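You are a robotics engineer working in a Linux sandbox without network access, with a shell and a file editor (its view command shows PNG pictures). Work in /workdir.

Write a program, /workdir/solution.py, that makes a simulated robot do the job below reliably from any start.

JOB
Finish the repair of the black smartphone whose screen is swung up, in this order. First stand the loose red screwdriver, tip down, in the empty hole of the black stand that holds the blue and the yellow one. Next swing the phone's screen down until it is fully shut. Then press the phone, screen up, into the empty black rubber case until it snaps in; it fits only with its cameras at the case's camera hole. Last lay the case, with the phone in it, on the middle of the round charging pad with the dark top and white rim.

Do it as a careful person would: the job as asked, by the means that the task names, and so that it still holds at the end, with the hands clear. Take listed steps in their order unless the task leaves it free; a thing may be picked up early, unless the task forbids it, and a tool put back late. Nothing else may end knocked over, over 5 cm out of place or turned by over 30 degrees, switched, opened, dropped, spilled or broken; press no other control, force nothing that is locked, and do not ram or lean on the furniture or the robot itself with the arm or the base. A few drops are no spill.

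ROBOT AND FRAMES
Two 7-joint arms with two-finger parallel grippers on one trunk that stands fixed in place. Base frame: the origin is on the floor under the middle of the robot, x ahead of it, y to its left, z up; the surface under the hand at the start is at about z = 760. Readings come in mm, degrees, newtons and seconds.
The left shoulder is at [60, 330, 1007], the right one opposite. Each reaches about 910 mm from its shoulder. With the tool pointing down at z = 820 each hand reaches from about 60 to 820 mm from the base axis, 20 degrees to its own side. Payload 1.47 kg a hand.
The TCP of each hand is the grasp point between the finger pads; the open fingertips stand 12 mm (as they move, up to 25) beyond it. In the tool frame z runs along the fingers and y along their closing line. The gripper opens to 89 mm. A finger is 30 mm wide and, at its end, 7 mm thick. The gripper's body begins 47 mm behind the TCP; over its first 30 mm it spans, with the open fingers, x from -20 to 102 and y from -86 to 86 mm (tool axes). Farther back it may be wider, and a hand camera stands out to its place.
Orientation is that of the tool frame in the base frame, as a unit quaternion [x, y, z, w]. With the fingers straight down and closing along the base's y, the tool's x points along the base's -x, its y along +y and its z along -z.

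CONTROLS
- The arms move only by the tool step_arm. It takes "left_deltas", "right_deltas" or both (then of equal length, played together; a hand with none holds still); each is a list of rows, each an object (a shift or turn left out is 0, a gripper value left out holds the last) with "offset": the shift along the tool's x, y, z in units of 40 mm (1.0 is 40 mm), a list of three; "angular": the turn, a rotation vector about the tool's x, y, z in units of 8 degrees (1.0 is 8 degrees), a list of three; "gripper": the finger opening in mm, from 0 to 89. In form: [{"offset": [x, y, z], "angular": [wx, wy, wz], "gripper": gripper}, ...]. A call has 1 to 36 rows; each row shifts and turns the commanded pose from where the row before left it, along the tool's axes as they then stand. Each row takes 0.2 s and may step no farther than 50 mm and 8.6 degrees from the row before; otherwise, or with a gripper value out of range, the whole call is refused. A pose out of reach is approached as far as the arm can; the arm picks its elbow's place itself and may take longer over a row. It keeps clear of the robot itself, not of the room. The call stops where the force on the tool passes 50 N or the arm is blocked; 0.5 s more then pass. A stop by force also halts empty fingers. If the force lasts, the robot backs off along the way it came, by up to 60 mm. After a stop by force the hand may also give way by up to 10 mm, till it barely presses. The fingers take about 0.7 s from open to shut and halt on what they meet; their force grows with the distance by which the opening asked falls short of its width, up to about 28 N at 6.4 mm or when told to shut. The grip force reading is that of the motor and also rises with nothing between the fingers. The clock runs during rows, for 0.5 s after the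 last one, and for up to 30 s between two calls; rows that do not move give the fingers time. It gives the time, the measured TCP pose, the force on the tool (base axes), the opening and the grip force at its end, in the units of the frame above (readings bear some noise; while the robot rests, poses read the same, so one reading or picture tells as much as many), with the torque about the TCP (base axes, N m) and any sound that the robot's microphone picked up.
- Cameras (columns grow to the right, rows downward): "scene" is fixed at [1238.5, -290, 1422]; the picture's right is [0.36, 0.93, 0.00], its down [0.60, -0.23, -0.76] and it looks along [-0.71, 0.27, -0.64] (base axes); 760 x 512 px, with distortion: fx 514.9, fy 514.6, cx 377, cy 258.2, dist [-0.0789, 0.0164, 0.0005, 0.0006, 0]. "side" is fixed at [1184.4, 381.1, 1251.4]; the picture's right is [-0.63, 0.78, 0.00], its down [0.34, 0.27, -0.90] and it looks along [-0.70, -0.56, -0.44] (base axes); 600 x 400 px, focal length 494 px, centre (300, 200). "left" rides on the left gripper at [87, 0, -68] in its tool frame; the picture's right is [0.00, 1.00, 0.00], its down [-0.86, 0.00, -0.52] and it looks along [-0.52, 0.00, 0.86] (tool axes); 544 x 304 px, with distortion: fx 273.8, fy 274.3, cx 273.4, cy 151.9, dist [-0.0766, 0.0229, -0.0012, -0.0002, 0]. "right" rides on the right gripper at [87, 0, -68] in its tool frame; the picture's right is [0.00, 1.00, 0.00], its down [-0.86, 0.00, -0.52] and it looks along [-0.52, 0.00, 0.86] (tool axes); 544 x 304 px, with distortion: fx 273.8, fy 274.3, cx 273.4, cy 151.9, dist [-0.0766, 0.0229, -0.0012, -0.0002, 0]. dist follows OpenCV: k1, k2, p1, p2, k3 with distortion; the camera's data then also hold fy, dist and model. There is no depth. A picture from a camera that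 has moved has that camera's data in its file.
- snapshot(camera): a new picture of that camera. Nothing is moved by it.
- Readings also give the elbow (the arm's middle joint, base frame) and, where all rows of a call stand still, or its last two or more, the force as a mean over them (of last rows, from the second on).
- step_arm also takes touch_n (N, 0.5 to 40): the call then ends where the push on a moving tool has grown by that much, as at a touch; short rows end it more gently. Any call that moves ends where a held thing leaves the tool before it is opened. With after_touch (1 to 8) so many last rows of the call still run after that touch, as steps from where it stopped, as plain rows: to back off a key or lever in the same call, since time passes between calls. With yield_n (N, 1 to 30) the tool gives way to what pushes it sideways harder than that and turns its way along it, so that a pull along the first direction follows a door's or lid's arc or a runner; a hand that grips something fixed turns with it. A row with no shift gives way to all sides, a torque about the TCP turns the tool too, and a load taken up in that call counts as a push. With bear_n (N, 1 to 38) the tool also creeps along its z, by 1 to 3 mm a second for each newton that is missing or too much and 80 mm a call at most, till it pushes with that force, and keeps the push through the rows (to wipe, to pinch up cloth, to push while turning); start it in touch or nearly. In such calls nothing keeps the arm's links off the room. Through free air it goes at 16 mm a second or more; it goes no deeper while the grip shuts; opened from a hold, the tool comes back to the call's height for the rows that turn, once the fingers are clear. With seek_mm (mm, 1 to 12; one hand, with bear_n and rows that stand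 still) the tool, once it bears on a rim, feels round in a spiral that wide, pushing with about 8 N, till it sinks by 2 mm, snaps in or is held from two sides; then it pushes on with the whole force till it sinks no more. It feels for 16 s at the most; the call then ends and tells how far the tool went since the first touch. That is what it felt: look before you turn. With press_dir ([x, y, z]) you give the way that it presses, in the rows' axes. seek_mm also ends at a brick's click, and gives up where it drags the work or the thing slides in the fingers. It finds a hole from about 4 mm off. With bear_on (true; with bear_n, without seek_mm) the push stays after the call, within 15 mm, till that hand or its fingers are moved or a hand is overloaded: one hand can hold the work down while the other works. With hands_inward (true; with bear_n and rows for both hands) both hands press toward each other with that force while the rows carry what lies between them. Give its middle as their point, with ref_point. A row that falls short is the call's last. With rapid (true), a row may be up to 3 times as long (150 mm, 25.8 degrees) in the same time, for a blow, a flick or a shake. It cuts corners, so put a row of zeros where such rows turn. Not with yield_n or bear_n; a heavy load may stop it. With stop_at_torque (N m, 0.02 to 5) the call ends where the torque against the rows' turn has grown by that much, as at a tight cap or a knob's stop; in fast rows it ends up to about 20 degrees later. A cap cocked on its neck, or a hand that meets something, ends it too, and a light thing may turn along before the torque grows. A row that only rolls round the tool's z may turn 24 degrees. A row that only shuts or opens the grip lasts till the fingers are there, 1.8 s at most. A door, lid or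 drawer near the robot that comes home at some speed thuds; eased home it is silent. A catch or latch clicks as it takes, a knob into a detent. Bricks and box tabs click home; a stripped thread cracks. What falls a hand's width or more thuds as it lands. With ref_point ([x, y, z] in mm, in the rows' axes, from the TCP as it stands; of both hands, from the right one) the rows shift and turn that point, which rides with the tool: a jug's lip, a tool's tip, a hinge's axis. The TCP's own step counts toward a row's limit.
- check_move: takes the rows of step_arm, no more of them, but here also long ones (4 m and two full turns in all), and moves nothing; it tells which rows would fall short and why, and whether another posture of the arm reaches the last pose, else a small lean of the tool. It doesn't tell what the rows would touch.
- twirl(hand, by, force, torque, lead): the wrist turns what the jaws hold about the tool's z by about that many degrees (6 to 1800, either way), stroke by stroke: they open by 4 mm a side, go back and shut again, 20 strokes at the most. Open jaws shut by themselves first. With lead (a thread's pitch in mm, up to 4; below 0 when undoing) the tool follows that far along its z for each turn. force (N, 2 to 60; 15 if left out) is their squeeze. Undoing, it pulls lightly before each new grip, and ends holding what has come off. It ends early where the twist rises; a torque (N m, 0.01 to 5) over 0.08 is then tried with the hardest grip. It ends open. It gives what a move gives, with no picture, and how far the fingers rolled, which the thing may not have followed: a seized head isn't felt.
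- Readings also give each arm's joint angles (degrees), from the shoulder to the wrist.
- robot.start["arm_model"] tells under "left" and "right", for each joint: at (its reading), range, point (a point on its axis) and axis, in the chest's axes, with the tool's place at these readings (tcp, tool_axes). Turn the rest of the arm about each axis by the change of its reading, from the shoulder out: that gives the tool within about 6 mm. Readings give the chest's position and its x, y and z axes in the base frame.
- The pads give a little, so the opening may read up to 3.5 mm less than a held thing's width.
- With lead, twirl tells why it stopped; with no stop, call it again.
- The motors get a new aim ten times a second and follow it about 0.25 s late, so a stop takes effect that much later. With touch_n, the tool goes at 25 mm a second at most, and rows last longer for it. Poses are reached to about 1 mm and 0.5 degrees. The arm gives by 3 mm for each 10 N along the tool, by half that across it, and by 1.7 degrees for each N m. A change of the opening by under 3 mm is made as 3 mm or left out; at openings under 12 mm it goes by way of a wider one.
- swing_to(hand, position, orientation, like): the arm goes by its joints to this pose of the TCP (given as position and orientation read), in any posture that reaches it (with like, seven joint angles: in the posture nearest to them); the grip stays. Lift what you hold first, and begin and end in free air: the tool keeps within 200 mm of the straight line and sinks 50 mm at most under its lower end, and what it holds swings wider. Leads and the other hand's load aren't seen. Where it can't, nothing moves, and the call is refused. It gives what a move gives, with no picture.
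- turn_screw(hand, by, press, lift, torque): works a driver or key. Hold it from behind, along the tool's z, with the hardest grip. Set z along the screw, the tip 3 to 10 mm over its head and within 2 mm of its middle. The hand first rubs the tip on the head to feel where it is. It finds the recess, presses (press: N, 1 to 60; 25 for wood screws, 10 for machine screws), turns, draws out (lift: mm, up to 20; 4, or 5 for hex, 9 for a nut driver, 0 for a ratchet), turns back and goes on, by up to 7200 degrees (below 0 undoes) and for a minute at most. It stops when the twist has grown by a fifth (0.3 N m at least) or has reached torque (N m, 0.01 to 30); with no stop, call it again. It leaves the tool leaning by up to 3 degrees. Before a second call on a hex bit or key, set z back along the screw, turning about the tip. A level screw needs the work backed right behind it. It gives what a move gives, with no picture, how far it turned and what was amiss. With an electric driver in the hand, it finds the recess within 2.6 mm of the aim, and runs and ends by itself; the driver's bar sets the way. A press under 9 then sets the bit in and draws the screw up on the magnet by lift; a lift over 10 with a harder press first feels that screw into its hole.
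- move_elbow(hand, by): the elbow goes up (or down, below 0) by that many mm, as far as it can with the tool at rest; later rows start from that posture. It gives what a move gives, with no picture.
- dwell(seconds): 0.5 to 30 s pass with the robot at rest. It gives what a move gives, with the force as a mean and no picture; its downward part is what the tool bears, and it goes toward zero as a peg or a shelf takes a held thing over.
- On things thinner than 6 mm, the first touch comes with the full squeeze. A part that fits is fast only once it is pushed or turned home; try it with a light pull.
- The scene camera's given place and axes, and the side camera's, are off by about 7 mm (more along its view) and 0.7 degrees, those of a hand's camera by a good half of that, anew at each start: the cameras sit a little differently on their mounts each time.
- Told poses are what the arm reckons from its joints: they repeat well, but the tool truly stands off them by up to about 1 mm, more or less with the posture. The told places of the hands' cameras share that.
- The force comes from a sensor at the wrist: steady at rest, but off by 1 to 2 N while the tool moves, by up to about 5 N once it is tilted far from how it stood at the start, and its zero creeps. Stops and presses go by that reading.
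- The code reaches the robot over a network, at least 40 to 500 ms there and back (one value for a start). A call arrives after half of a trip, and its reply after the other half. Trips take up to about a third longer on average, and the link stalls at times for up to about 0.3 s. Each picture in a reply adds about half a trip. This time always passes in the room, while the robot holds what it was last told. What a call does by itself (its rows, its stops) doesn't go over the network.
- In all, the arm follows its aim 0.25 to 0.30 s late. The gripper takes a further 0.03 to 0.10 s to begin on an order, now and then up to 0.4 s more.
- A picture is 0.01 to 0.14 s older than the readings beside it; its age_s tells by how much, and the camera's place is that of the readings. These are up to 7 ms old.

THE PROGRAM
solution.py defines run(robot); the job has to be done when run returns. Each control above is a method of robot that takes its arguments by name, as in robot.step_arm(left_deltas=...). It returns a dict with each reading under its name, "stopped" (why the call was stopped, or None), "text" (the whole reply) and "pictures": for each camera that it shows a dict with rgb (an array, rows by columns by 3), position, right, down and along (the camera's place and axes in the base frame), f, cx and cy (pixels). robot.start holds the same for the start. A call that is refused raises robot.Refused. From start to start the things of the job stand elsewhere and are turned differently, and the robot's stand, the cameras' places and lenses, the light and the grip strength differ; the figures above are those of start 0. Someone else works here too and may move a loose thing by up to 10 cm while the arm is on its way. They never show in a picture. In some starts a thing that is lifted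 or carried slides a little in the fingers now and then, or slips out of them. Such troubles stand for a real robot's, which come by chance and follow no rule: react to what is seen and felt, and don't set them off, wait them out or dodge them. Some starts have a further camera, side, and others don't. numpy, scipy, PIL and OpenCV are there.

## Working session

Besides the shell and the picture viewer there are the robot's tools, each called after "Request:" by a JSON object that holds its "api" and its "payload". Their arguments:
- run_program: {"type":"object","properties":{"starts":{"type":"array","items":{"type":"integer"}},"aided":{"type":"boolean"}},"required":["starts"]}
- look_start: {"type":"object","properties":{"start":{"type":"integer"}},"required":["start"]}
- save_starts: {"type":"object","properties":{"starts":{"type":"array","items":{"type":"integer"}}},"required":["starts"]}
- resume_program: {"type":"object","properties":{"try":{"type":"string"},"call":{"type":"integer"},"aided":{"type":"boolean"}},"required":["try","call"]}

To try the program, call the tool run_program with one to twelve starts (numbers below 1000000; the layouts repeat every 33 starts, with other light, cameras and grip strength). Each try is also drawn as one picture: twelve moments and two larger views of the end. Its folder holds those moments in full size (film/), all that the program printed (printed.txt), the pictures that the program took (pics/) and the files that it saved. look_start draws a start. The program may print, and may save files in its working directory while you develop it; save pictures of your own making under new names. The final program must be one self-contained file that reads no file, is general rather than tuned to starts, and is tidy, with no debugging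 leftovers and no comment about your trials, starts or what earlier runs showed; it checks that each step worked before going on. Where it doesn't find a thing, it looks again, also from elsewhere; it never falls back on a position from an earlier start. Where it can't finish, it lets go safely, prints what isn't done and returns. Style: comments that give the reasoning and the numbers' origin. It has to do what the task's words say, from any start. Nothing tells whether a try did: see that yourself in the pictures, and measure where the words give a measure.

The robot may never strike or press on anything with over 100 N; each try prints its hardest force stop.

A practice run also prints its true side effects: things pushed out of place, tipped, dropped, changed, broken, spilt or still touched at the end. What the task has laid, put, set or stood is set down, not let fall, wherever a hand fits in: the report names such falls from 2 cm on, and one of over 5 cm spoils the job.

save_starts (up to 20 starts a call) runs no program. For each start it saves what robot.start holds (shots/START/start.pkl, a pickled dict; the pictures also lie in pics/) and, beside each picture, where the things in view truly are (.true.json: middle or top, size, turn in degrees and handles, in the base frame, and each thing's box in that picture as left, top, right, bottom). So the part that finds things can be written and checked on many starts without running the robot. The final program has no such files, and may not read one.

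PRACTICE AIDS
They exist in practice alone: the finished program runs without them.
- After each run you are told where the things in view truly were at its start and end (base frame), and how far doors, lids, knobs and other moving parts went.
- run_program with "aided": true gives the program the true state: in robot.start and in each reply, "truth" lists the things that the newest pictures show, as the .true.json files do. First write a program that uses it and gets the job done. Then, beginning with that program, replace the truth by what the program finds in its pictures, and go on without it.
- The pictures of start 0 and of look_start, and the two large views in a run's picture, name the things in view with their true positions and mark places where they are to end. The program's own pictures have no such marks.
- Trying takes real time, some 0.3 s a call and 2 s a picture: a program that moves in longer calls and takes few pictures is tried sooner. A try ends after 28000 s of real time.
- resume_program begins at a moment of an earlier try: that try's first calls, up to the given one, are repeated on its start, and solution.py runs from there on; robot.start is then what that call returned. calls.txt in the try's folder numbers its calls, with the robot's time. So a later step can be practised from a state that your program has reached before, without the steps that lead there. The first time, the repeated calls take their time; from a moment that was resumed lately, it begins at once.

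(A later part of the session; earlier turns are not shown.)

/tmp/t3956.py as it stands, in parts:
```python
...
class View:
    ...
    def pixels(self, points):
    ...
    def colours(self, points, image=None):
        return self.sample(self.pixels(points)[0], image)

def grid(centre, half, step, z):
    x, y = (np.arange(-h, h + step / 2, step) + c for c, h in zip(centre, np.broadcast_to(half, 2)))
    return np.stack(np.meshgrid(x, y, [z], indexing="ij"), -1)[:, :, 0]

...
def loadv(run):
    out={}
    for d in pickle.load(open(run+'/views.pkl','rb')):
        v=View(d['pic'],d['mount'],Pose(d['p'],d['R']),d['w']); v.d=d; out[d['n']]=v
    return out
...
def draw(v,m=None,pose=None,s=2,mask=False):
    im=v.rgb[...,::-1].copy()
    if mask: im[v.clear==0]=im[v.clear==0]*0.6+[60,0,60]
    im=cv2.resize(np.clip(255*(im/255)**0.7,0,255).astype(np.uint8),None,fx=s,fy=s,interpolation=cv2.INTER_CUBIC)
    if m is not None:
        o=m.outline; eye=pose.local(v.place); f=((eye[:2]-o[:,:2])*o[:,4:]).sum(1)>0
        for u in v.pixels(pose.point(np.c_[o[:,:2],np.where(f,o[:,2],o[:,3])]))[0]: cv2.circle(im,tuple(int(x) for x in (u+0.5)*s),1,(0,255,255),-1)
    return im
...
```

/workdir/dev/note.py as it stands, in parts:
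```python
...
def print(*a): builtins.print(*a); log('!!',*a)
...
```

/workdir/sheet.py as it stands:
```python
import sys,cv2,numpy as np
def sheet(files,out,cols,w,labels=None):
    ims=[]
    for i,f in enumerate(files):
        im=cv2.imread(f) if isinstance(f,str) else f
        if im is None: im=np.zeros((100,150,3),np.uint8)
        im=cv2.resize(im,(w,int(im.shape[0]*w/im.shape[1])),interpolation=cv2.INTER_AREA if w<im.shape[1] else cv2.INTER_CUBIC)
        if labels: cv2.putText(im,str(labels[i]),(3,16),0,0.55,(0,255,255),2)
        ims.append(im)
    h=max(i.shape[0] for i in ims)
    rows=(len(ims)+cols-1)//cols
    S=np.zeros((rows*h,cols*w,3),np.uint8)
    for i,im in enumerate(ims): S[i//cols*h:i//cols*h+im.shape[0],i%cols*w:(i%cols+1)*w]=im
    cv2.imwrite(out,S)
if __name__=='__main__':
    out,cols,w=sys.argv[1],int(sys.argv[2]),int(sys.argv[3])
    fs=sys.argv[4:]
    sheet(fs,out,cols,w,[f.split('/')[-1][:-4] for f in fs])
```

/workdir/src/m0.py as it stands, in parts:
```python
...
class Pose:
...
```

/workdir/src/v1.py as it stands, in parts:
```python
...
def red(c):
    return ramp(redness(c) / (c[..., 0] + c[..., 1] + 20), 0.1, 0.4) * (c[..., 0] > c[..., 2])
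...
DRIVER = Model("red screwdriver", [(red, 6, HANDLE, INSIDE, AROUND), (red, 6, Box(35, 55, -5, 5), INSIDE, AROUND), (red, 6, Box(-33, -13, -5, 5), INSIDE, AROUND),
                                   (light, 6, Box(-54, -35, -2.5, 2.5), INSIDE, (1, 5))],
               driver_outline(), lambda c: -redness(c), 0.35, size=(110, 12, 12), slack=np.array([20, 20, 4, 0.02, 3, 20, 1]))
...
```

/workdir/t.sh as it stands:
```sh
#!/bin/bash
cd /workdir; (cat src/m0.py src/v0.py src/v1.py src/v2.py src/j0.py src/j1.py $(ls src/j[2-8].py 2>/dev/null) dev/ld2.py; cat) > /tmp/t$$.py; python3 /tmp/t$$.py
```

```bash
cd /workdir; cat src/j2.py src/j9.py; cat dev/note.py; cat dev/ld2.py
```

```text
HAND_OUTLINE = [Box(-40, 40, -90, 90, 20), Box(0, 112, -30, 30, 10)]

def room_by_stand(bench, pose, grip_pose):
    rods = bench.poses[STAND].point([[x, 0, 0] for x in SOCKETS])
    return min([box.distance(pose.local(rods)).min() for box in HAND_OUTLINE] + [CASE_BOX.distance((pose * grip_pose).local(rods)).min()]) - 12

def flat_grip(model, thing, flip, along):
    return Pose(thing.point([along, 0, 0]) + (fingertip(model.width) + 2.3) * UP, tool(thing.yaw + flip))

def level(pose, height=TABLE):
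    return Pose(pose.p, turn(UP, pose.yaw)).at_height(height)

def past_stand(bench, start, goal, grip_pose):
    outward = unit(np.cross(goal.p - start.p + [1e-3, 0, 0], UP))
    outward *= np.sign(outward @ (start.p - bench.poses[STAND].p))
    ways = []
    for bow, lap in itertools.product((0, 40, 80, 120), (0, 1)):
        half = wrap(goal.yaw - start.yaw) / 2
        via = Pose((start.p + goal.p) / 2 + bow * outward, tool(start.yaw + half - np.sign(half) * 180 * lap))
        room = min(room_by_stand(bench, pose, grip_pose) for pose in path(start, [via, goal], [0, 0], 15, 8))
        ways.append((max(15 - room, 0) * 20 + bow / 2 + 50 * lap, len(ways), room, via))
    return [via for _, _, room, via in sorted(ways) if room > -5]

def carry_flat(bench, hand, goal, then):
    for via in past_stand(bench, hand.pose, goal, hand.grip_pose):
        if hand.plan([via, goal, then]) == [0, 0, 0]:
            return hand.go(via, goal, step=30, angle=7)
    raise Trouble(f"the {hand.name} arm can't carry the {hand.load.name} past the stand")

def pick_flat(bench, hand, model, flip, along, lift):
    hand.set_opening(89)
    bench.close_in(hand, model, lambda pose: flat_grip(model, pose, flip, along) + 70 * UP)
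    hand.go(flat_grip(model, bench.poses[model], flip, along) + 20 * UP)
    thing = bench.close_in(hand, model, lambda pose: flat_grip(model, pose, flip, along) + 20 * UP)
    grip = flat_grip(model, thing, flip, along)
    if hand.touch(grip, 4, step=3) and hand.pose.p[2] > grip.p[2] + 3:
        raise Trouble(f"the fingers met something beside the {model.name}")
    thing = thing + hand.pose.R[:, 1] * (hand.pose.R[:, 1] @ (hand.pose.p - thing.p))
    hand.grasp(model, thing, grip.p[2] + lift)

def phone_in_hand(hand, reaches):
    pose, support = fit(SHUT_PHONE, [hand.look(past_load=False)], hand.pose * hand.grip_pose, reaches=reaches)
    note('watch', SHUT_PHONE, pose, round(support, 2), ((hand.pose * hand.grip_pose).inverse() * pose).p)
    if support < 0.5:
        raise Trouble("the phone has shifted in the fingers")
    hand.grip_pose = hand.pose.inverse() * pose

def case_phone(bench):
    case, phone = bench.find(CASE), bench.find(SHUT_PHONE)
    options = []
    for flip in (180, 0):
        pick, place = flat_grip(SHUT_PHONE, phone, flip, -2), flat_grip(SHUT_PHONE, case, flip, -2)
        room = room_by_stand(bench, place, place.inverse() * case)
        options.append((-min(room, 30), len(options), (flip, [pick + 70 * UP, pick, pick + 30 * UP, place + 30 * UP, place])))
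    hand, flip = bench.choose((phone.p + case.p) / 2, [option for _, _, option in sorted(options)])
    pick_flat(bench, hand, SHUT_PHONE, flip, -2, 30)
    phone_in_hand(hand, (4, 2, 1.5, 1.5))
    floor = hand.pose.p[2]
    hand.go(hand.pose + 30 * UP, step=10)

    def above(gap, shift=(0, 0)):
        pose = level(case) * hand.grip_pose.inverse()
        return Pose(pose.point([*shift, 0]), tool(pose.yaw)).at_height(floor + 10 + gap)

    peeks = [next(above(20, (14, side * y)) for y in (36, 28, 20, 12)
                  if y == 12 or room_by_stand(bench, above(20, (14, side * y)), hand.grip_pose) > 3) for side in (-1, 1)]
    peeks.sort(key=lambda pose: apart(pose.p, hand.pose.p))
    carry_flat(bench, hand, peeks[0], above(-5))
    views = [hand.look()]
    hand.go(peeks[1], step=20)
    views.append(hand.look())
    seen, support = fit(CASED_PHONE, views, case, reaches=(4, 2, 1.5, 1.5))
    note('peek', CASE, seen, round(support, 2), case.local(seen.p), wrap(seen.yaw - case.yaw))
    if support < 0.7:
        raise Trouble("the case is not where it was")
    case = seen
    hand.go(above(4), step=10)
    hand.settle(above(4))
    hand.touch(above(-6), 2.5, step=1.5)
    rise = hand.pose.p[2] - floor
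    note('rise', SHUT_PHONE, hand.pose * hand.grip_pose, rise, hand.pose.p - above(0).p)
    hand.look()
    if rise > 8.8:
        hand.send([{}] * 3, bear_n=6, seek_mm=3)
        note('seek', SHUT_PHONE, hand.pose * hand.grip_pose, hand.pose.p[2] - floor)
    phone = level(hand.pose * hand.grip_pose)
    hand.release()
    hand.go(hand.pose + 60 * UP, step=20)
    hand.look()
    hand.set_opening(20)
    centre = Pose(phone.p + fingertip(20) * UP, hand.pose.R)
    hand.go(centre + 22 * UP)
    hand.sounds.clear()
    hand.touch(centre + 6 * UP, step=1.5)
    note('top', SHUT_PHONE, phone, hand.pose.p[2] - centre.p[2])
    snapped = hand.press_until("snap")
    note('pressed', SHUT_PHONE, phone, hand.pose.p[2] - centre.p[2], hand.sounds, hand.read('force'))
    hand.rise(hand.pose.p[2] + 60)
    bench.poses[CASED_PHONE] = bench.poses[SHUT_PHONE] = bench.poses[CASE] = phone
    if not snapped:
        raise Trouble("the phone didn't snap in")


def lay_on_pad(bench):
    pad = bench.find(PAD)
    views, top = bench.close_views, pad.p + 10 * UP
    for yaw in (125, 0, -125):
        hand = bench.hands_near(top)[0]
        view = hand.look_at(top, bearing(top - hand.shoulder) + yaw, 0)
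        views += [view] if view else []
    pad = fit(PAD, views, pad)[0]
    ways = ways_onto_pad(views, pad.p + 10 * UP)
    case = bench.find(CASED_PHONE)

    def over_pad(way, share):
        _, yaw, _, off, back, aside, _ = way
        return Pose(pad.p + turn(UP, yaw) @ [-share * back, off + share * aside, 10], turn(UP, yaw))

    options, tried = [], set()
    for way in ways[:3000]:
        for flip in (0, 180):
            pick = flat_grip(CASED_PHONE, case, flip, way[2])
            start, end = (flat_grip(CASED_PHONE, over_pad(way, share), flip, way[2]) for share in (1, 0))
            key = (way[1] // 30, flip)
            if key not in tried and min(room_by_stand(bench, pose, pick.inverse() * case) for pose in (pick, start, end)) > 3:
                tried.add(key)
                options.append(((way, flip), [pick + 70 * UP, pick, pick + 47 * UP, start + 37 * UP, start, end]))
    hand, (way, flip) = bench.choose((case.p + pad.p) / 2, options[:8])
    note('way', None, None, round(way[0], 1), way[1:6], np.array(way[6]), flip, hand.name)
    pick_flat(bench, hand, CASED_PHONE, flip, way[2], 47)
    floor = hand.pose.p[2]
    hand.go(hand.pose + 47 * UP, step=10)

    def at(share, gap):
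        pose = over_pad(way, share) * hand.grip_pose.inverse()
        return Pose(pose.p, tool(pose.yaw)).at_height(floor + 10 + gap)

    beside = [Pose(pad.p - at(1, 37).R @ [25, y, 0], at(1, 37).R).at_height(floor + 47) for y in (-80, 80)]
    peek = max(beside, key=lambda pose: min(room_by_stand(bench, pose, hand.grip_pose), 20) * 20 - apart(pose.p, hand.pose.p))
    carry_flat(bench, hand, peek, at(1, 37))
    seen, support = fit(PAD, [hand.look()], pad)
    note('peek', PAD, seen, support, seen.p - pad.p)
    if support < 0.4 or apart(seen.p, pad.p) > 5:
        raise Trouble("the pad is not where it was")
    hand.go(at(1, 37), step=25)
    met = hand.touch(at(1, -0.5), 2.5, step=3)
    note('down', CASED_PHONE, hand.pose * hand.grip_pose, met, hand.pose.p[2] - floor - 10, hand.read('force'))
    if way[4] or way[5]:
        hand.go(at(1, max(hand.pose.p[2] - floor - 10, 0) + 1.5))
        met = hand.touch(at(0, 1.5), 4, step=4)
        note('slid', CASED_PHONE, hand.pose * hand.grip_pose, met, hand.pose.p - at(0, 0).p, hand.read('force'))
        hand.touch(hand.pose.at_height(floor + 9), 2.5, step=1)
    case = level(hand.pose * hand.grip_pose, TABLE + 10)
    hand.look()
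    hand.release()
    hand.go(hand.pose + 60 * UP, step=15)
    views = bench.look_closely(case.p)
    case, support = fit(CASED_PHONE, views, case, np.array([20, 20, 3, 3, 3, 20, 1]))
    for view in views:
        view.hide(view.tool_pose.local(case.point(CASED_PHONE.hull)))
    pad, pad_support = fit(PAD_RIM, views, pad, reaches=(8, 5, 3, 1.5))
    note('laid', CASED_PHONE, case, support, np.degrees(np.arccos(case.R[2, 2])))
    note('pad', PAD, pad, pad_support, case.local(pad.p))

def let_go(bench):
    for hand in bench.hands:
        if hand.holds:
            try:
                hand.put_back()
            except Trouble:
                hand.send(to_rows(path(hand.pose, [hand.pose.at_height(TABLE + 10)], [0], 5, 8)), touch_n=3)
        if hand.load:
            bench.poses[hand.load] = level(hand.pose * hand.grip_pose)
            hand.release()
        hand.rise(CRUISE)


STEPS = [("stand the red screwdriver in its hole", stand_driver), ("shut the phone's screen", shut_screen),
         ("press the phone into its case", case_phone), ("lay the case on the charging pad", lay_on_pad)]

def run(robot):
    bench = Bench(robot)
    bench.survey()
    for number, (name, step) in enumerate(STEPS):
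        for attempt in range(4):
            try:
                step(bench)
                break
            except Trouble as trouble:
                print(f"Trying to {name}: {trouble}.")
                let_go(bench)
        else:
            print("Not done: " + "; ".join(name for name, _ in STEPS[number:]) + ".")
            break
    for hand in bench.hands:
        hand.park()

import builtins, pickle, time
np.set_printoptions(precision=1, suppress=True, linewidth=200)
_log=open('log.txt','w'); _T={}; _S={'t':0,'n':0}
def log(*a): builtins.print('t%.0f #%d'%(_S['t'],_S['n']),*a,file=_log,flush=True)
def print(*a): builtins.print(*a); log('!!',*a)
_NAMES={'case':('black phone case',180),'phone in its case':('black phone case',180),'open phone':('black smartphone',180),'shut phone':('black smartphone',180),'red screwdriver':('red precision screwdriver',-90),'driver stand':('black driver stand',90),'charging pad':('charging pad',0)}
def note(tag,model,pose,*a):
    s=''
    if model is not None:
        n,dy=_NAMES[model.name]; t=_T.get(n); s='%s %s yaw %.1f'%(model.name,pose.p,pose.yaw)
        if t:
            c=np.array(t.get('centre',t.get('top')),float); mid=pose.point([0,0,6 if model is DRIVER else 3])
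            s+=' ERR %s %.1f tilt %s/%.0f'%(mid-c,(pose.yaw-t['yaw']-dy+model.turns/2)%model.turns-model.turns/2,t.get('tilt'),np.degrees(np.arcsin(np.clip(pose.R[2,0],-1,1))))
    log(tag,s,*[round(x,2) if isinstance(x,float) else x for x in a])
class _Spy:
    def __init__(s,robot): s.r=robot; s.start=robot.start; s.Refused=robot.Refused; s.see(robot.start)
    def see(s,r):
        _S['t']=r.get('t',_S['t'])
        for t in r.get('truth') or []: _T[t['name']]=t
    def __getattr__(s,n):
        def f(**k):
            _S['n']+=1
            try: r=getattr(s.r,n)(**k)
            except s.r.Refused as e: log('   refused',n,k.get('hand'),np.array(k.get('position',0)),str(e)[:90]); raise
            s.see(r)
            if n=='snapshot': _S['pic']=r['pictures'][k['camera']]
            if n=='check_move' and any('short' in x for x in r): log('   short',list(k)[0],r['text'][:110].replace('\n',' '))
            if r.get('stopped') and 'as much as was asked' not in r['stopped']: log('   STOP',r['stopped'][:100])
            if r.get('heard'): log('   heard',r['heard'])
            if n in('swing_to','step_arm'):
                h=k.get('hand') or ('left' if 'left_deltas' in k else 'right'); q=np.array(r[h+'_joint angles'])
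                if abs(q[2])>45 or abs(q[4])>70 or q[5]<10 or abs(q[6])>170: log('   posture',n,h,np.array(r[h+'_position']),q.round())
            return r
        return f
_views=[]
_look=Hand.look
def _mylook(self,past_load=True):
    v=_look(self,past_load); _views.append(dict(pic=_S['pic'],n=_S['n'],hand=self.name,p=self.pose.p,R=self.pose.R,w=self.opening,mount=self.mount.copy(),load=self.load and self.load.name,grip=self.load and (self.grip_pose.p,self.grip_pose.R),truth={k:_T[k] for k,_ in _NAMES.values() if k in _T},q=self.read('joint angles')))
    return v
Hand.look=_mylook
_run=run
def run(robot):
    t=time.time()
    try: _run(_Spy(robot))
    finally:
        pickle.dump(_views,open('views.pkl','wb')); log('end, real %.0f s'%(time.time()-t))
import glob,json,sys,os,pickle
sys.path.insert(0,'/workdir')
from sheet import sheet
np.set_printoptions(precision=1, suppress=True, linewidth=170)
def note(*a): pass
def loadv(run):
    out={}
    for d in pickle.load(open(run+'/views.pkl','rb')):
        v=View(d['pic'],d['mount'],Pose(d['p'],d['R']),d['w']); v.d=d; out[d['n']]=v
    return out
_NAMES={'case':('black phone case',180),'phone in its case':('black phone case',180),'open phone':('black smartphone',180),'shut phone':('black smartphone',180),'red screwdriver':('red precision screwdriver',-90),'driver stand':('black driver stand',90),'charging pad':('charging pad',0)}
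def true_pose(v,m):
    n,dy=_NAMES[m.name]; t=v.d['truth'][n]; c=np.array(t.get('centre',t.get('top')),float)
    c[2]-={'case':5,'phone in its case':5,'red screwdriver':6,'driver stand':21,'charging pad':10}.get(m.name,3)
    return Pose(c,turn(UP,t['yaw']+dy))
def draw(v,m=None,pose=None,s=2,mask=False):
    im=v.rgb[...,::-1].copy()
    if mask: im[v.clear==0]=im[v.clear==0]*0.6+[60,0,60]
    im=cv2.resize(np.clip(255*(im/255)**0.7,0,255).astype(np.uint8),None,fx=s,fy=s,interpolation=cv2.INTER_CUBIC)
    if m is not None:
        o=m.outline; eye=pose.local(v.place); f=((eye[:2]-o[:,:2])*o[:,4:]).sum(1)>0
        for u in v.pixels(pose.point(np.c_[o[:,:2],np.where(f,o[:,2],o[:,3])]))[0]: cv2.circle(im,tuple(int(x) for x in (u+0.5)*s),1,(0,255,255),-1)
    return im
def load15(run):
    def pic(f):
        d=json.load(open(f[:-4]+'.json')); d['rgb']=cv2.imread(f)[...,::-1]; return d
    D=json.load(open(run+'/data.json')); M={'left':np.zeros(6),'right':np.zeros(6)}
    fs=[f for f in sorted(glob.glob(run+'/pics/*.png')) if not os.path.basename(f).startswith('000')]
    V=[]
    for h in M:
        d=pic(f'{run}/pics/000_{h}.png'); R=tool(180); v=View(d,M[h],Pose(np.array(d['position'])-R@CAMERA_AT,R),89); v.tag='survey'; v.hand=h; V.append(v)
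    for f,(tag,h,p,R,w) in zip(fs,D['tags']):
        v=View(pic(f),M[h],Pose(p,np.array(R)),w); v.tag=tag; v.hand=h; V.append(v)
    for v in V: v.d={'truth':D['truth']}
    for h in M: calibrate([v for v in V if v.tag=='survey' and v.hand==h])
    return V
RUNS=sorted(glob.glob('/workdir/runs/015_*'))
```

```bash
cd /workdir; cat src/v2.py; grep -E "close_in|sockets|inserted|watch" runs/023_start10/log.txt | cut -c1-220; echo; grep -E "close_in|sockets|inserted|watch" runs/023_start13/log.txt | cut -c1-220
```

```text
CORD_RADIUS = 2.5

def trace_cord(views, pad):
    plane = grid(pad, 140, 1.0, pad[2])
    heights = np.arange(-8, 45, 1.0)
    lines = []
    for view in views:
        tone = np.log(unblack(cv2.GaussianBlur(view.rgb, None, 0.7)) + 10)
        sides = cv2.morphologyEx(tone, cv2.MORPH_CLOSE, cv2.getStructuringElement(cv2.MORPH_ELLIPSE, (11, 11)))
        black = np.median(view.colours(grid(pad, 24, 3.0, pad[2]), tone)[0])
        line = ramp(sides - tone, 0.1, 0.3) * ramp(black - tone, -0.15, 0.1)
        lines.append(cv2.GaussianBlur(line.astype(np.float32), None, 1.2))
    agreement = []
    for height in heights:
        line, seen = map(np.array, zip(*(view.colours(plane + height * UP, image) for view, image in zip(views, lines))))
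        agreement.append(np.where(seen, line + 0.02, 1).prod(0) ** (1 / np.maximum(seen.sum(0), 1)) * (seen.sum(0) >= min(3, len(views))))
    agreement = ndimage.gaussian_filter(np.array(agreement), 1.0)
    best, level = agreement.max(0), heights[agreement.argmax(0)]
    crest = (best > 0.45) & (best > 0.93 * cv2.dilate(best, np.ones((3, 3))))
    points = (plane + level[..., None] * UP)[crest & (level > -2)]
    points = points[np.unique(points // 2.5, axis=0, return_index=True)[1]]
    runs = connected_components(cdist(points, points) < 5)[1]
    return points[[np.ptp(points[runs == run], axis=0).max() > 12 for run in runs]].reshape(-1, 3)

def trace_blocks(views, pad):
    plane = grid(pad, 200, 2.0, pad[2] + 18)
    shade, seen = map(np.array, zip(*(view.colours(plane, dark(view.rgb)) for view in views)))
    solid = (np.where(seen, shade, 1).min(0) > 0.4) & (seen.sum(0) >= min(3, len(views))) & (np.linalg.norm(plane - pad, axis=2) > 55)
    solid = ndimage.binary_opening(solid, np.ones((6, 6)))
    return plane[solid & ~ndimage.binary_erosion(solid)][::2] - 13 * UP

def clutter(views, pad):
    plane = grid(pad, 230, 2.0, TABLE)
    rough, count = 0, 0
    for view in views:
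        colour, seen = view.colours(plane)
        seen = cv2.erode(seen.astype(np.uint8), np.ones((7, 7)))
        contrast = cv2.morphologyEx(cv2.GaussianBlur(colour, None, 0.8), cv2.MORPH_GRADIENT, np.ones((5, 5))).max(2)
        rough, count = rough + seen * ramp(contrast, 15, 40), count + seen
    rough = (rough + 0.1) / (count + 0.2) * (np.linalg.norm(plane - pad, axis=2) > 55)
    return plane[::3, ::3].reshape(-1, 3), rough[::3, ::3].ravel()

def ways_onto_pad(views, pad):
    obstacles = np.r_[trace_cord(views, pad), trace_blocks(views, pad)] - pad
    ground, rough = clutter(views, pad)
    places = grid((-81, 0), (81, 39), 3.0, 0)
    ways = []
    for yaw in range(0, 360, 6):
        local, floor = obstacles @ turn(UP, yaw), (ground - pad) @ turn(UP, yaw)
        local = local[Box(-190, 76, -90, 90).distance(local) < 10]
        relative = local - places[:, :, None]
        beside = CASE_BOX.distance(relative)
        over = local[:, 2] - 11
        room_above = beside.min(2, initial=99) - CORD_RADIUS
        room_level = np.where(over > 0, np.hypot(np.maximum(beside, 0), over), np.maximum(beside, 2.5 * over)).min(2, initial=99) - CORD_RADIUS
        relative[..., 1] = np.abs(relative[..., 1]) - np.maximum(local[:, 2], 0) / 5
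        room_fingers = Box(-15, 15, 30, 48).distance(relative).min(2, initial=99) - CORD_RADIUS
        for back, aside in itertools.product((0, 30, 60, 84, 108), (0, -12, 12, -24, 24)):
            swept = Box(-76 - back, 76, min(aside, 0) - 39, max(aside, 0) + 39, 14)
            effort = np.hypot(back, 2 * aside) / 50 + rough[swept.distance(floor) < 10].sum() / 60
            share = np.linspace(1, 0, 1 + int(max(back, abs(aside)) / 3))
            for off, grip in itertools.product((0, -3, 3, -6, 6, -9, 9), (-3, -15, -27, -39, -51)):
                i, j = np.round(54 - share * back / 3).astype(int), np.round(13 + (off + share * aside) / 3).astype(int)
                rooms = room_above[i[0], j[0]], room_level[i, j].min(), room_fingers[i + grip // 3, j].min()
                squeeze = np.maximum(np.subtract((3.5, 1.5, 2), rooms), 0) @ (2, 1.2, 1.2)
                cost = squeeze + effort + 0.4 * abs(off) + 0.05 * off ** 2 + (grip / 28) ** 2
                ways.append((cost, yaw, grip, off, back, aside, rooms))
    DBG.update(obs=obstacles+pad)
    return sorted(ways)
t35 #22 sockets driver stand [ 459.9 -162.2  760. ] yaw 134.9 ERR [ -0.1   0.8 -18. ] -0.1 tilt 0/0 [[0.0, 0.0, 0.54], [0.0, 0.53, 0.0], [0.0, 0.0, 0.0]]
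t53 #32 close_in red screwdriver [605.8 239.1 763.5] yaw 134.9 ERR [-2.1 -2.   3.5] -0.1 tilt 90/1 1.0
t54 #34 close_in red screwdriver [605.6 238.9 763.5] yaw 134.7 ERR [-2.3 -2.2  3.5] -0.3 tilt 90/1 1.0
t59 #37 watch red screwdriver [605.9 237.7 756.6] yaw 134.6 ERR [-0.7 -1.7 -3.4] -1.4 tilt 90/5 0.89 [-1.1  0.6 -1.7]
t68 #41 watch red screwdriver [ 443.9 -146.5  872.9] yaw 136.1 ERR [-1.4  1.7 -0.8] -168.9 tilt 4/84 0.71 [-0.6 -0.5  1.3]
t72 #44 inserted red screwdriver [ 444.1 -147.   836.9] yaw 153.7 ERR [-3.1  2.2 -0.1] -151.3 tilt 0/90 [ 0.2 -0.8 21.9] 1.0
t100 #55 sockets driver stand [ 460. -162.  760.] yaw 134.9 ERR [ -0.   1. -18.] -0.1 tilt 0/0 [[0.0, 0.0, 0.63], [0.0, 0.61, 0.0], [0.0, 0.0, 0.0]]
t115 #65 close_in red screwdriver [608.2 235.3 763.3] yaw 134.4 ERR [-1.8 -1.7  3.3] -0.6 tilt 90/0 0.93
t116 #67 close_in red screwdriver [608.  235.4 763.3] yaw 134.2 ERR [-2.  -1.6  3.3] -0.8 tilt 90/0 0.93
t121 #70 watch red screwdriver [608.  235.  757.1] yaw 134.2 ERR [-1.8 -2.3 -2.9] -0.8 tilt 90/3 1.0 [-0.2  0.3 -1.5]
t130 #74 watch red screwdriver [ 444.4 -147.2  876.4] yaw 151.1 ERR [-0.8  1.  -1.7] -150.9 tilt 1/89 0.6 [ 0.4 -0.7  1. ]
t135 #77 inserted red screwdriver [ 445.  -146.5  835.4] yaw -175.7 ERR [-1.3  1.8 -1.6] -117.7 tilt 2/90 [ 1.1 -0.4 20.4] 1.0
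t163 #88 sockets driver stand [ 459.9 -162.1  760. ] yaw 135.0 ERR [ -0.1   0.9 -18. ] -0.0 tilt 0/-0 [[0.0, 0.0, 0.62], [0.0, 0.55, 0.0], [0.0, 0.0, 0.0]]
t178 #98 close_in red screwdriver [608.6 234.8 762.4] yaw 134.7 ERR [-2.3 -1.3  2.4] -0.3 tilt 90/1 0.93
t179 #100 close_in red screwdriver [608.5 234.5 762.4] yaw 134.7 ERR [-2.4 -1.6  2.4] -0.3 tilt 90/1 0.93
t183 #103 watch red screwdriver [608.9 234.3 758.1] yaw 134.7 ERR [-0.9 -1.9 -1.9] -0.3 tilt 90/3 1.0 [-0.4 -0.1 -1. ]
t193 #107 watch red screwdriver [ 445.1 -145.7  876.7] yaw 148.5 ERR [-0.1  1.6 -1.3] -157.5 tilt 0/90 0.42 [ 0.5 -0.4  0.9]
t220 #118 sockets driver stand [ 460.1 -162.3  760. ] yaw 135.0 ERR [  0.1   0.7 -18. ] -0.0 tilt 0/0 [[0.0, 0.0, 0.64], [0.0, 0.64, 0.0], [0.0, 0.0, 0.0]]
t235 #128 close_in red screwdriver [608.1 235.3 763.4] yaw 135.2 ERR [-2.9 -0.8  3.4] 0.2 tilt 90/1 0.93
t236 #130 close_in red screwdriver [608.1 235.3 763.4] yaw 135.2 ERR [-32.9   0.2   3.4] -0.8 tilt 90/1 0.0

t42 #22 sockets driver stand [ 460.8 -163.3  760. ] yaw 134.8 ERR [  0.8  -0.3 -18. ] -0.2 tilt 0/-0 [[0.0, 0.0, 0.6], [0.0, 0.46, 0.0], [0.0, 0.0, 0.0]]
t64 #32 close_in red screwdriver [611.  240.  762.1] yaw 135.0 ERR [ 3.1 -1.   2.1] 0.0 tilt 90/1 0.93
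t66 #34 close_in red screwdriver [611.2 240.  762.1] yaw 134.8 ERR [ 3.3 -1.   2.1] -0.2 tilt 90/1 0.93
t72 #37 watch red screwdriver [611.7 240.2 760.1] yaw 134.9 ERR [ 2.8 -0.9  0.1] -0.1 tilt 90/1 1.0 [-0.2 -0.4 -0.1]
t82 #41 watch red screwdriver [ 446.7 -148.3  877. ] yaw 129.1 ERR [ 1.4 -2.1 -1.3] 170.1 tilt 0/87 0.26 [ 0.1  0.5 -0.6]
t114 #52 sockets driver stand [ 461.  -163.2  760. ] yaw 134.5 ERR [  1.   -0.2 -18. ] -0.5 tilt 0/-0 [[0.0, 0.0, 0.68], [0.0, 0.54, 0.0], [0.0, 0.0, 0.0]]
t132 #62 close_in red screwdriver [612.7 242.2 762.6] yaw 134.3 ERR [2.7 0.1 2.6] 0.3 tilt 90/1 0.93
t134 #64 close_in red screwdriver [612.9 241.8 762.6] yaw 134.2 ERR [ 3.  -0.2  2.6] 0.2 tilt 90/1 0.93
t140 #67 watch red screwdriver [613.4 242.3 761. ] yaw 134.4 ERR [ 2.3 -0.6  1. ] -0.6 tilt 90/-1 0.87 [ 0.  -0.6  0.6]
t150 #71 watch red screwdriver [ 444.2 -147.1  874.8] yaw -163.1 ERR [ 1.   0.2 -1.3] -139.1 tilt 1/89 0.59 [ 0.7  0.6 -0.7]
t156 #74 inserted red screwdriver [ 444.3 -148.4  818.1] yaw -148.4 ERR [ 1.1 -0.1 -0.9] -124.4 tilt 2/89 [-0.4 -0.9  3.1] 0.0
t176 #82 sockets driver stand [ 460.9 -163.   760. ] yaw 134.7 ERR [  0.9  -0.  -18. ] -0.3 tilt 0/0 [[0.0, 0.0, 0.67], [0.15, 0.4, 0.0], [0.35, 0.0, 0.0]]
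t183 #86 sockets driver stand [ 460.9 -163.1  760. ] yaw 134.6 ERR [  0.9  -0.1 -18. ] -0.4 tilt 0/0 [[0.0, 0.0, 0.67], [0.15, 0.39, 0.0], [0.34, 0.0, 0.0]]
t314 #158 sockets driver stand [ 460.3 -163.3  760. ] yaw 134.8 ERR [  0.3  -0.3 -18. ] -0.2 tilt 0/0 [[0.0, 0.0, 0.62], [0.2, 0.38, 0.0], [0.41, 0.0, 0.0]]
```

```bash
cd /workdir; ./t.sh <<'EOF'
A=loadv('runs/023_start10'); B=loadv('runs/023_start13')
ims=[]
for V,ns in ((A,(37,41,44)),(A,(103,107,77)),(B,(37,41,74))):
    row=[]
    for n in ns:
        v=V[n]; g=Pose(*v.d['grip']); im=draw(v,DRIVER,v.tool_pose*g,2)[:, 340:750]
        row.append(im)
    ims.append(np.hstack(row))
cv2.imwrite('v/a.png',np.vstack(ims[::2]))
EOF
```

```text
(no output)
```

View /workdir/v/a.png

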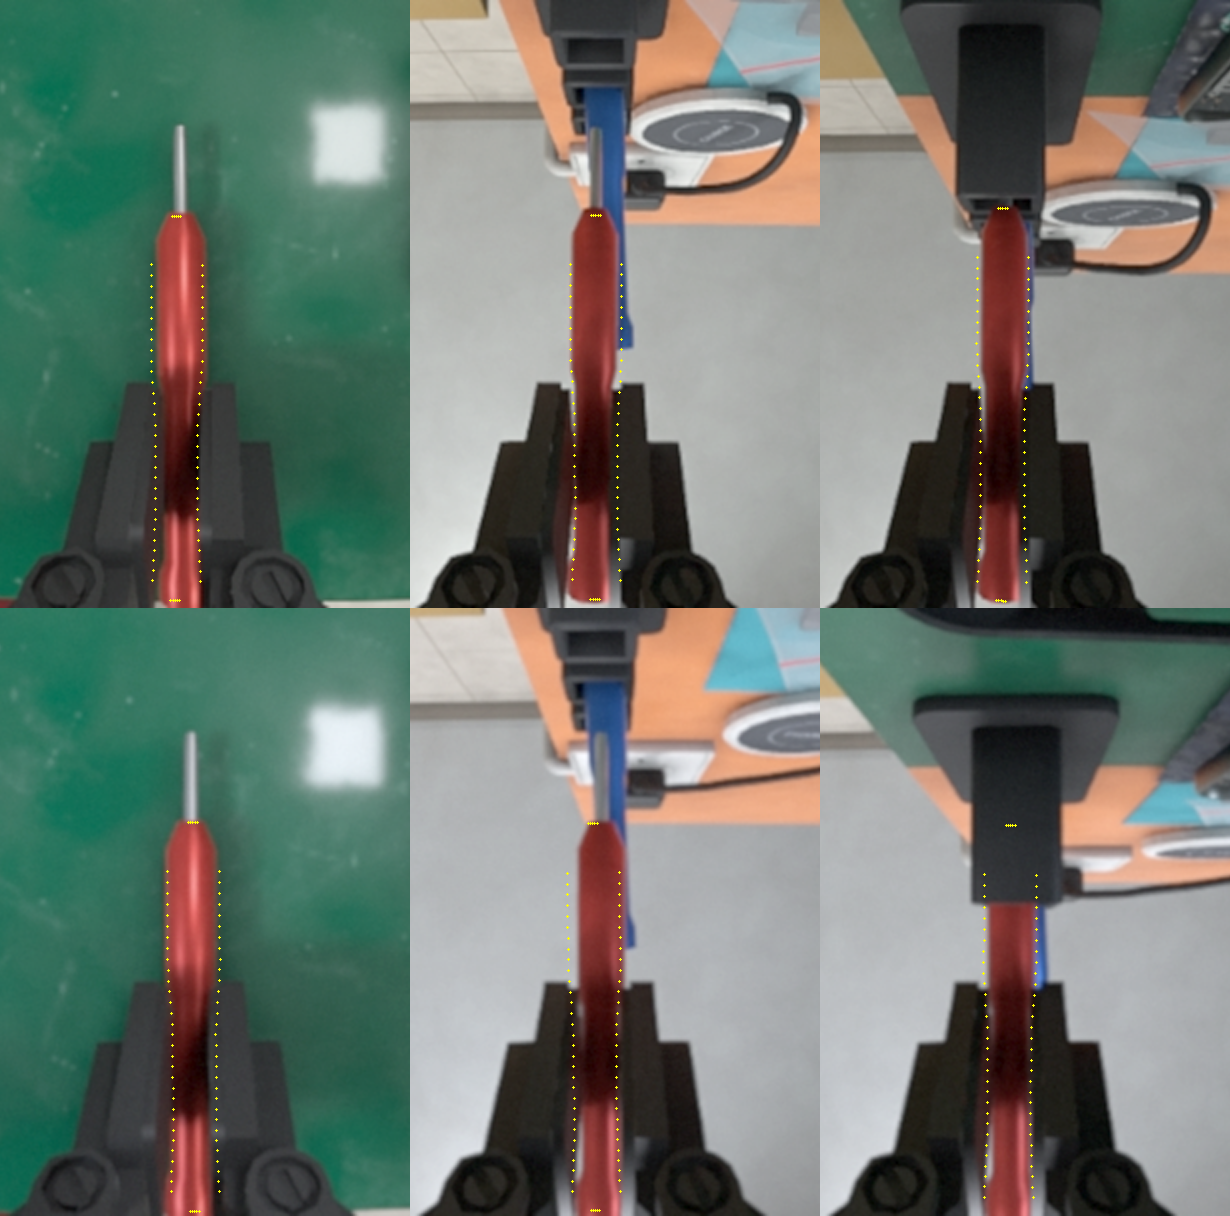

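```bash
cd /workdir; ./t.sh <<'EOF'
B=loadv('runs/023_start13')
print([n for n in B if 74<n<90])
ns=[n for n in B if 74<n<84]
ims=[]
for n in ns:
    v=B[n]; im=draw(v,None,None,3)
    u=v.pixels(np.array([440.8,-142.8,822]))[0]*3
    cv2.circle(im,tuple(int(x) for x in u),3,(0,255,0),-1)
    x,y=int(u[0]),int(u[1]); im=cv2.copyMakeBorder(im,300,300,300,300,0)[y:y+600,x:x+600]
    ims.append(im)
cv2.imwrite('v/a.png',np.hstack(ims))
for n in ns:
    v=B[n]
    for z in (50,62,75,90,105):
        c=v.colours(grid((440.8,-142.8),(0,0),1.0,760+z))[0][0,0]; print(n,z,c,red(c))
EOF
```

```text
[80, 82, 84, 86, 88]
80 50 [130.4  66.   56.3] 0.50925344
80 62 [43.3 48.2 45.1] 0.0
80 75 [24.1 62.7 45.8] 0.0
80 90 [22.5 60.1 42.7] 0.0
80 105 [10.9 44.2 29.7] 0.0
82 50 [79.1 23.3 20.4] 1.0
82 62 [31.4  6.7  6.2] 1.0
82 75 [20.6 21.2 21.2] 0.0
82 90 [23.3 33.1 27.7] 0.0
82 105 [19.  44.3 32.6] 0.0
```

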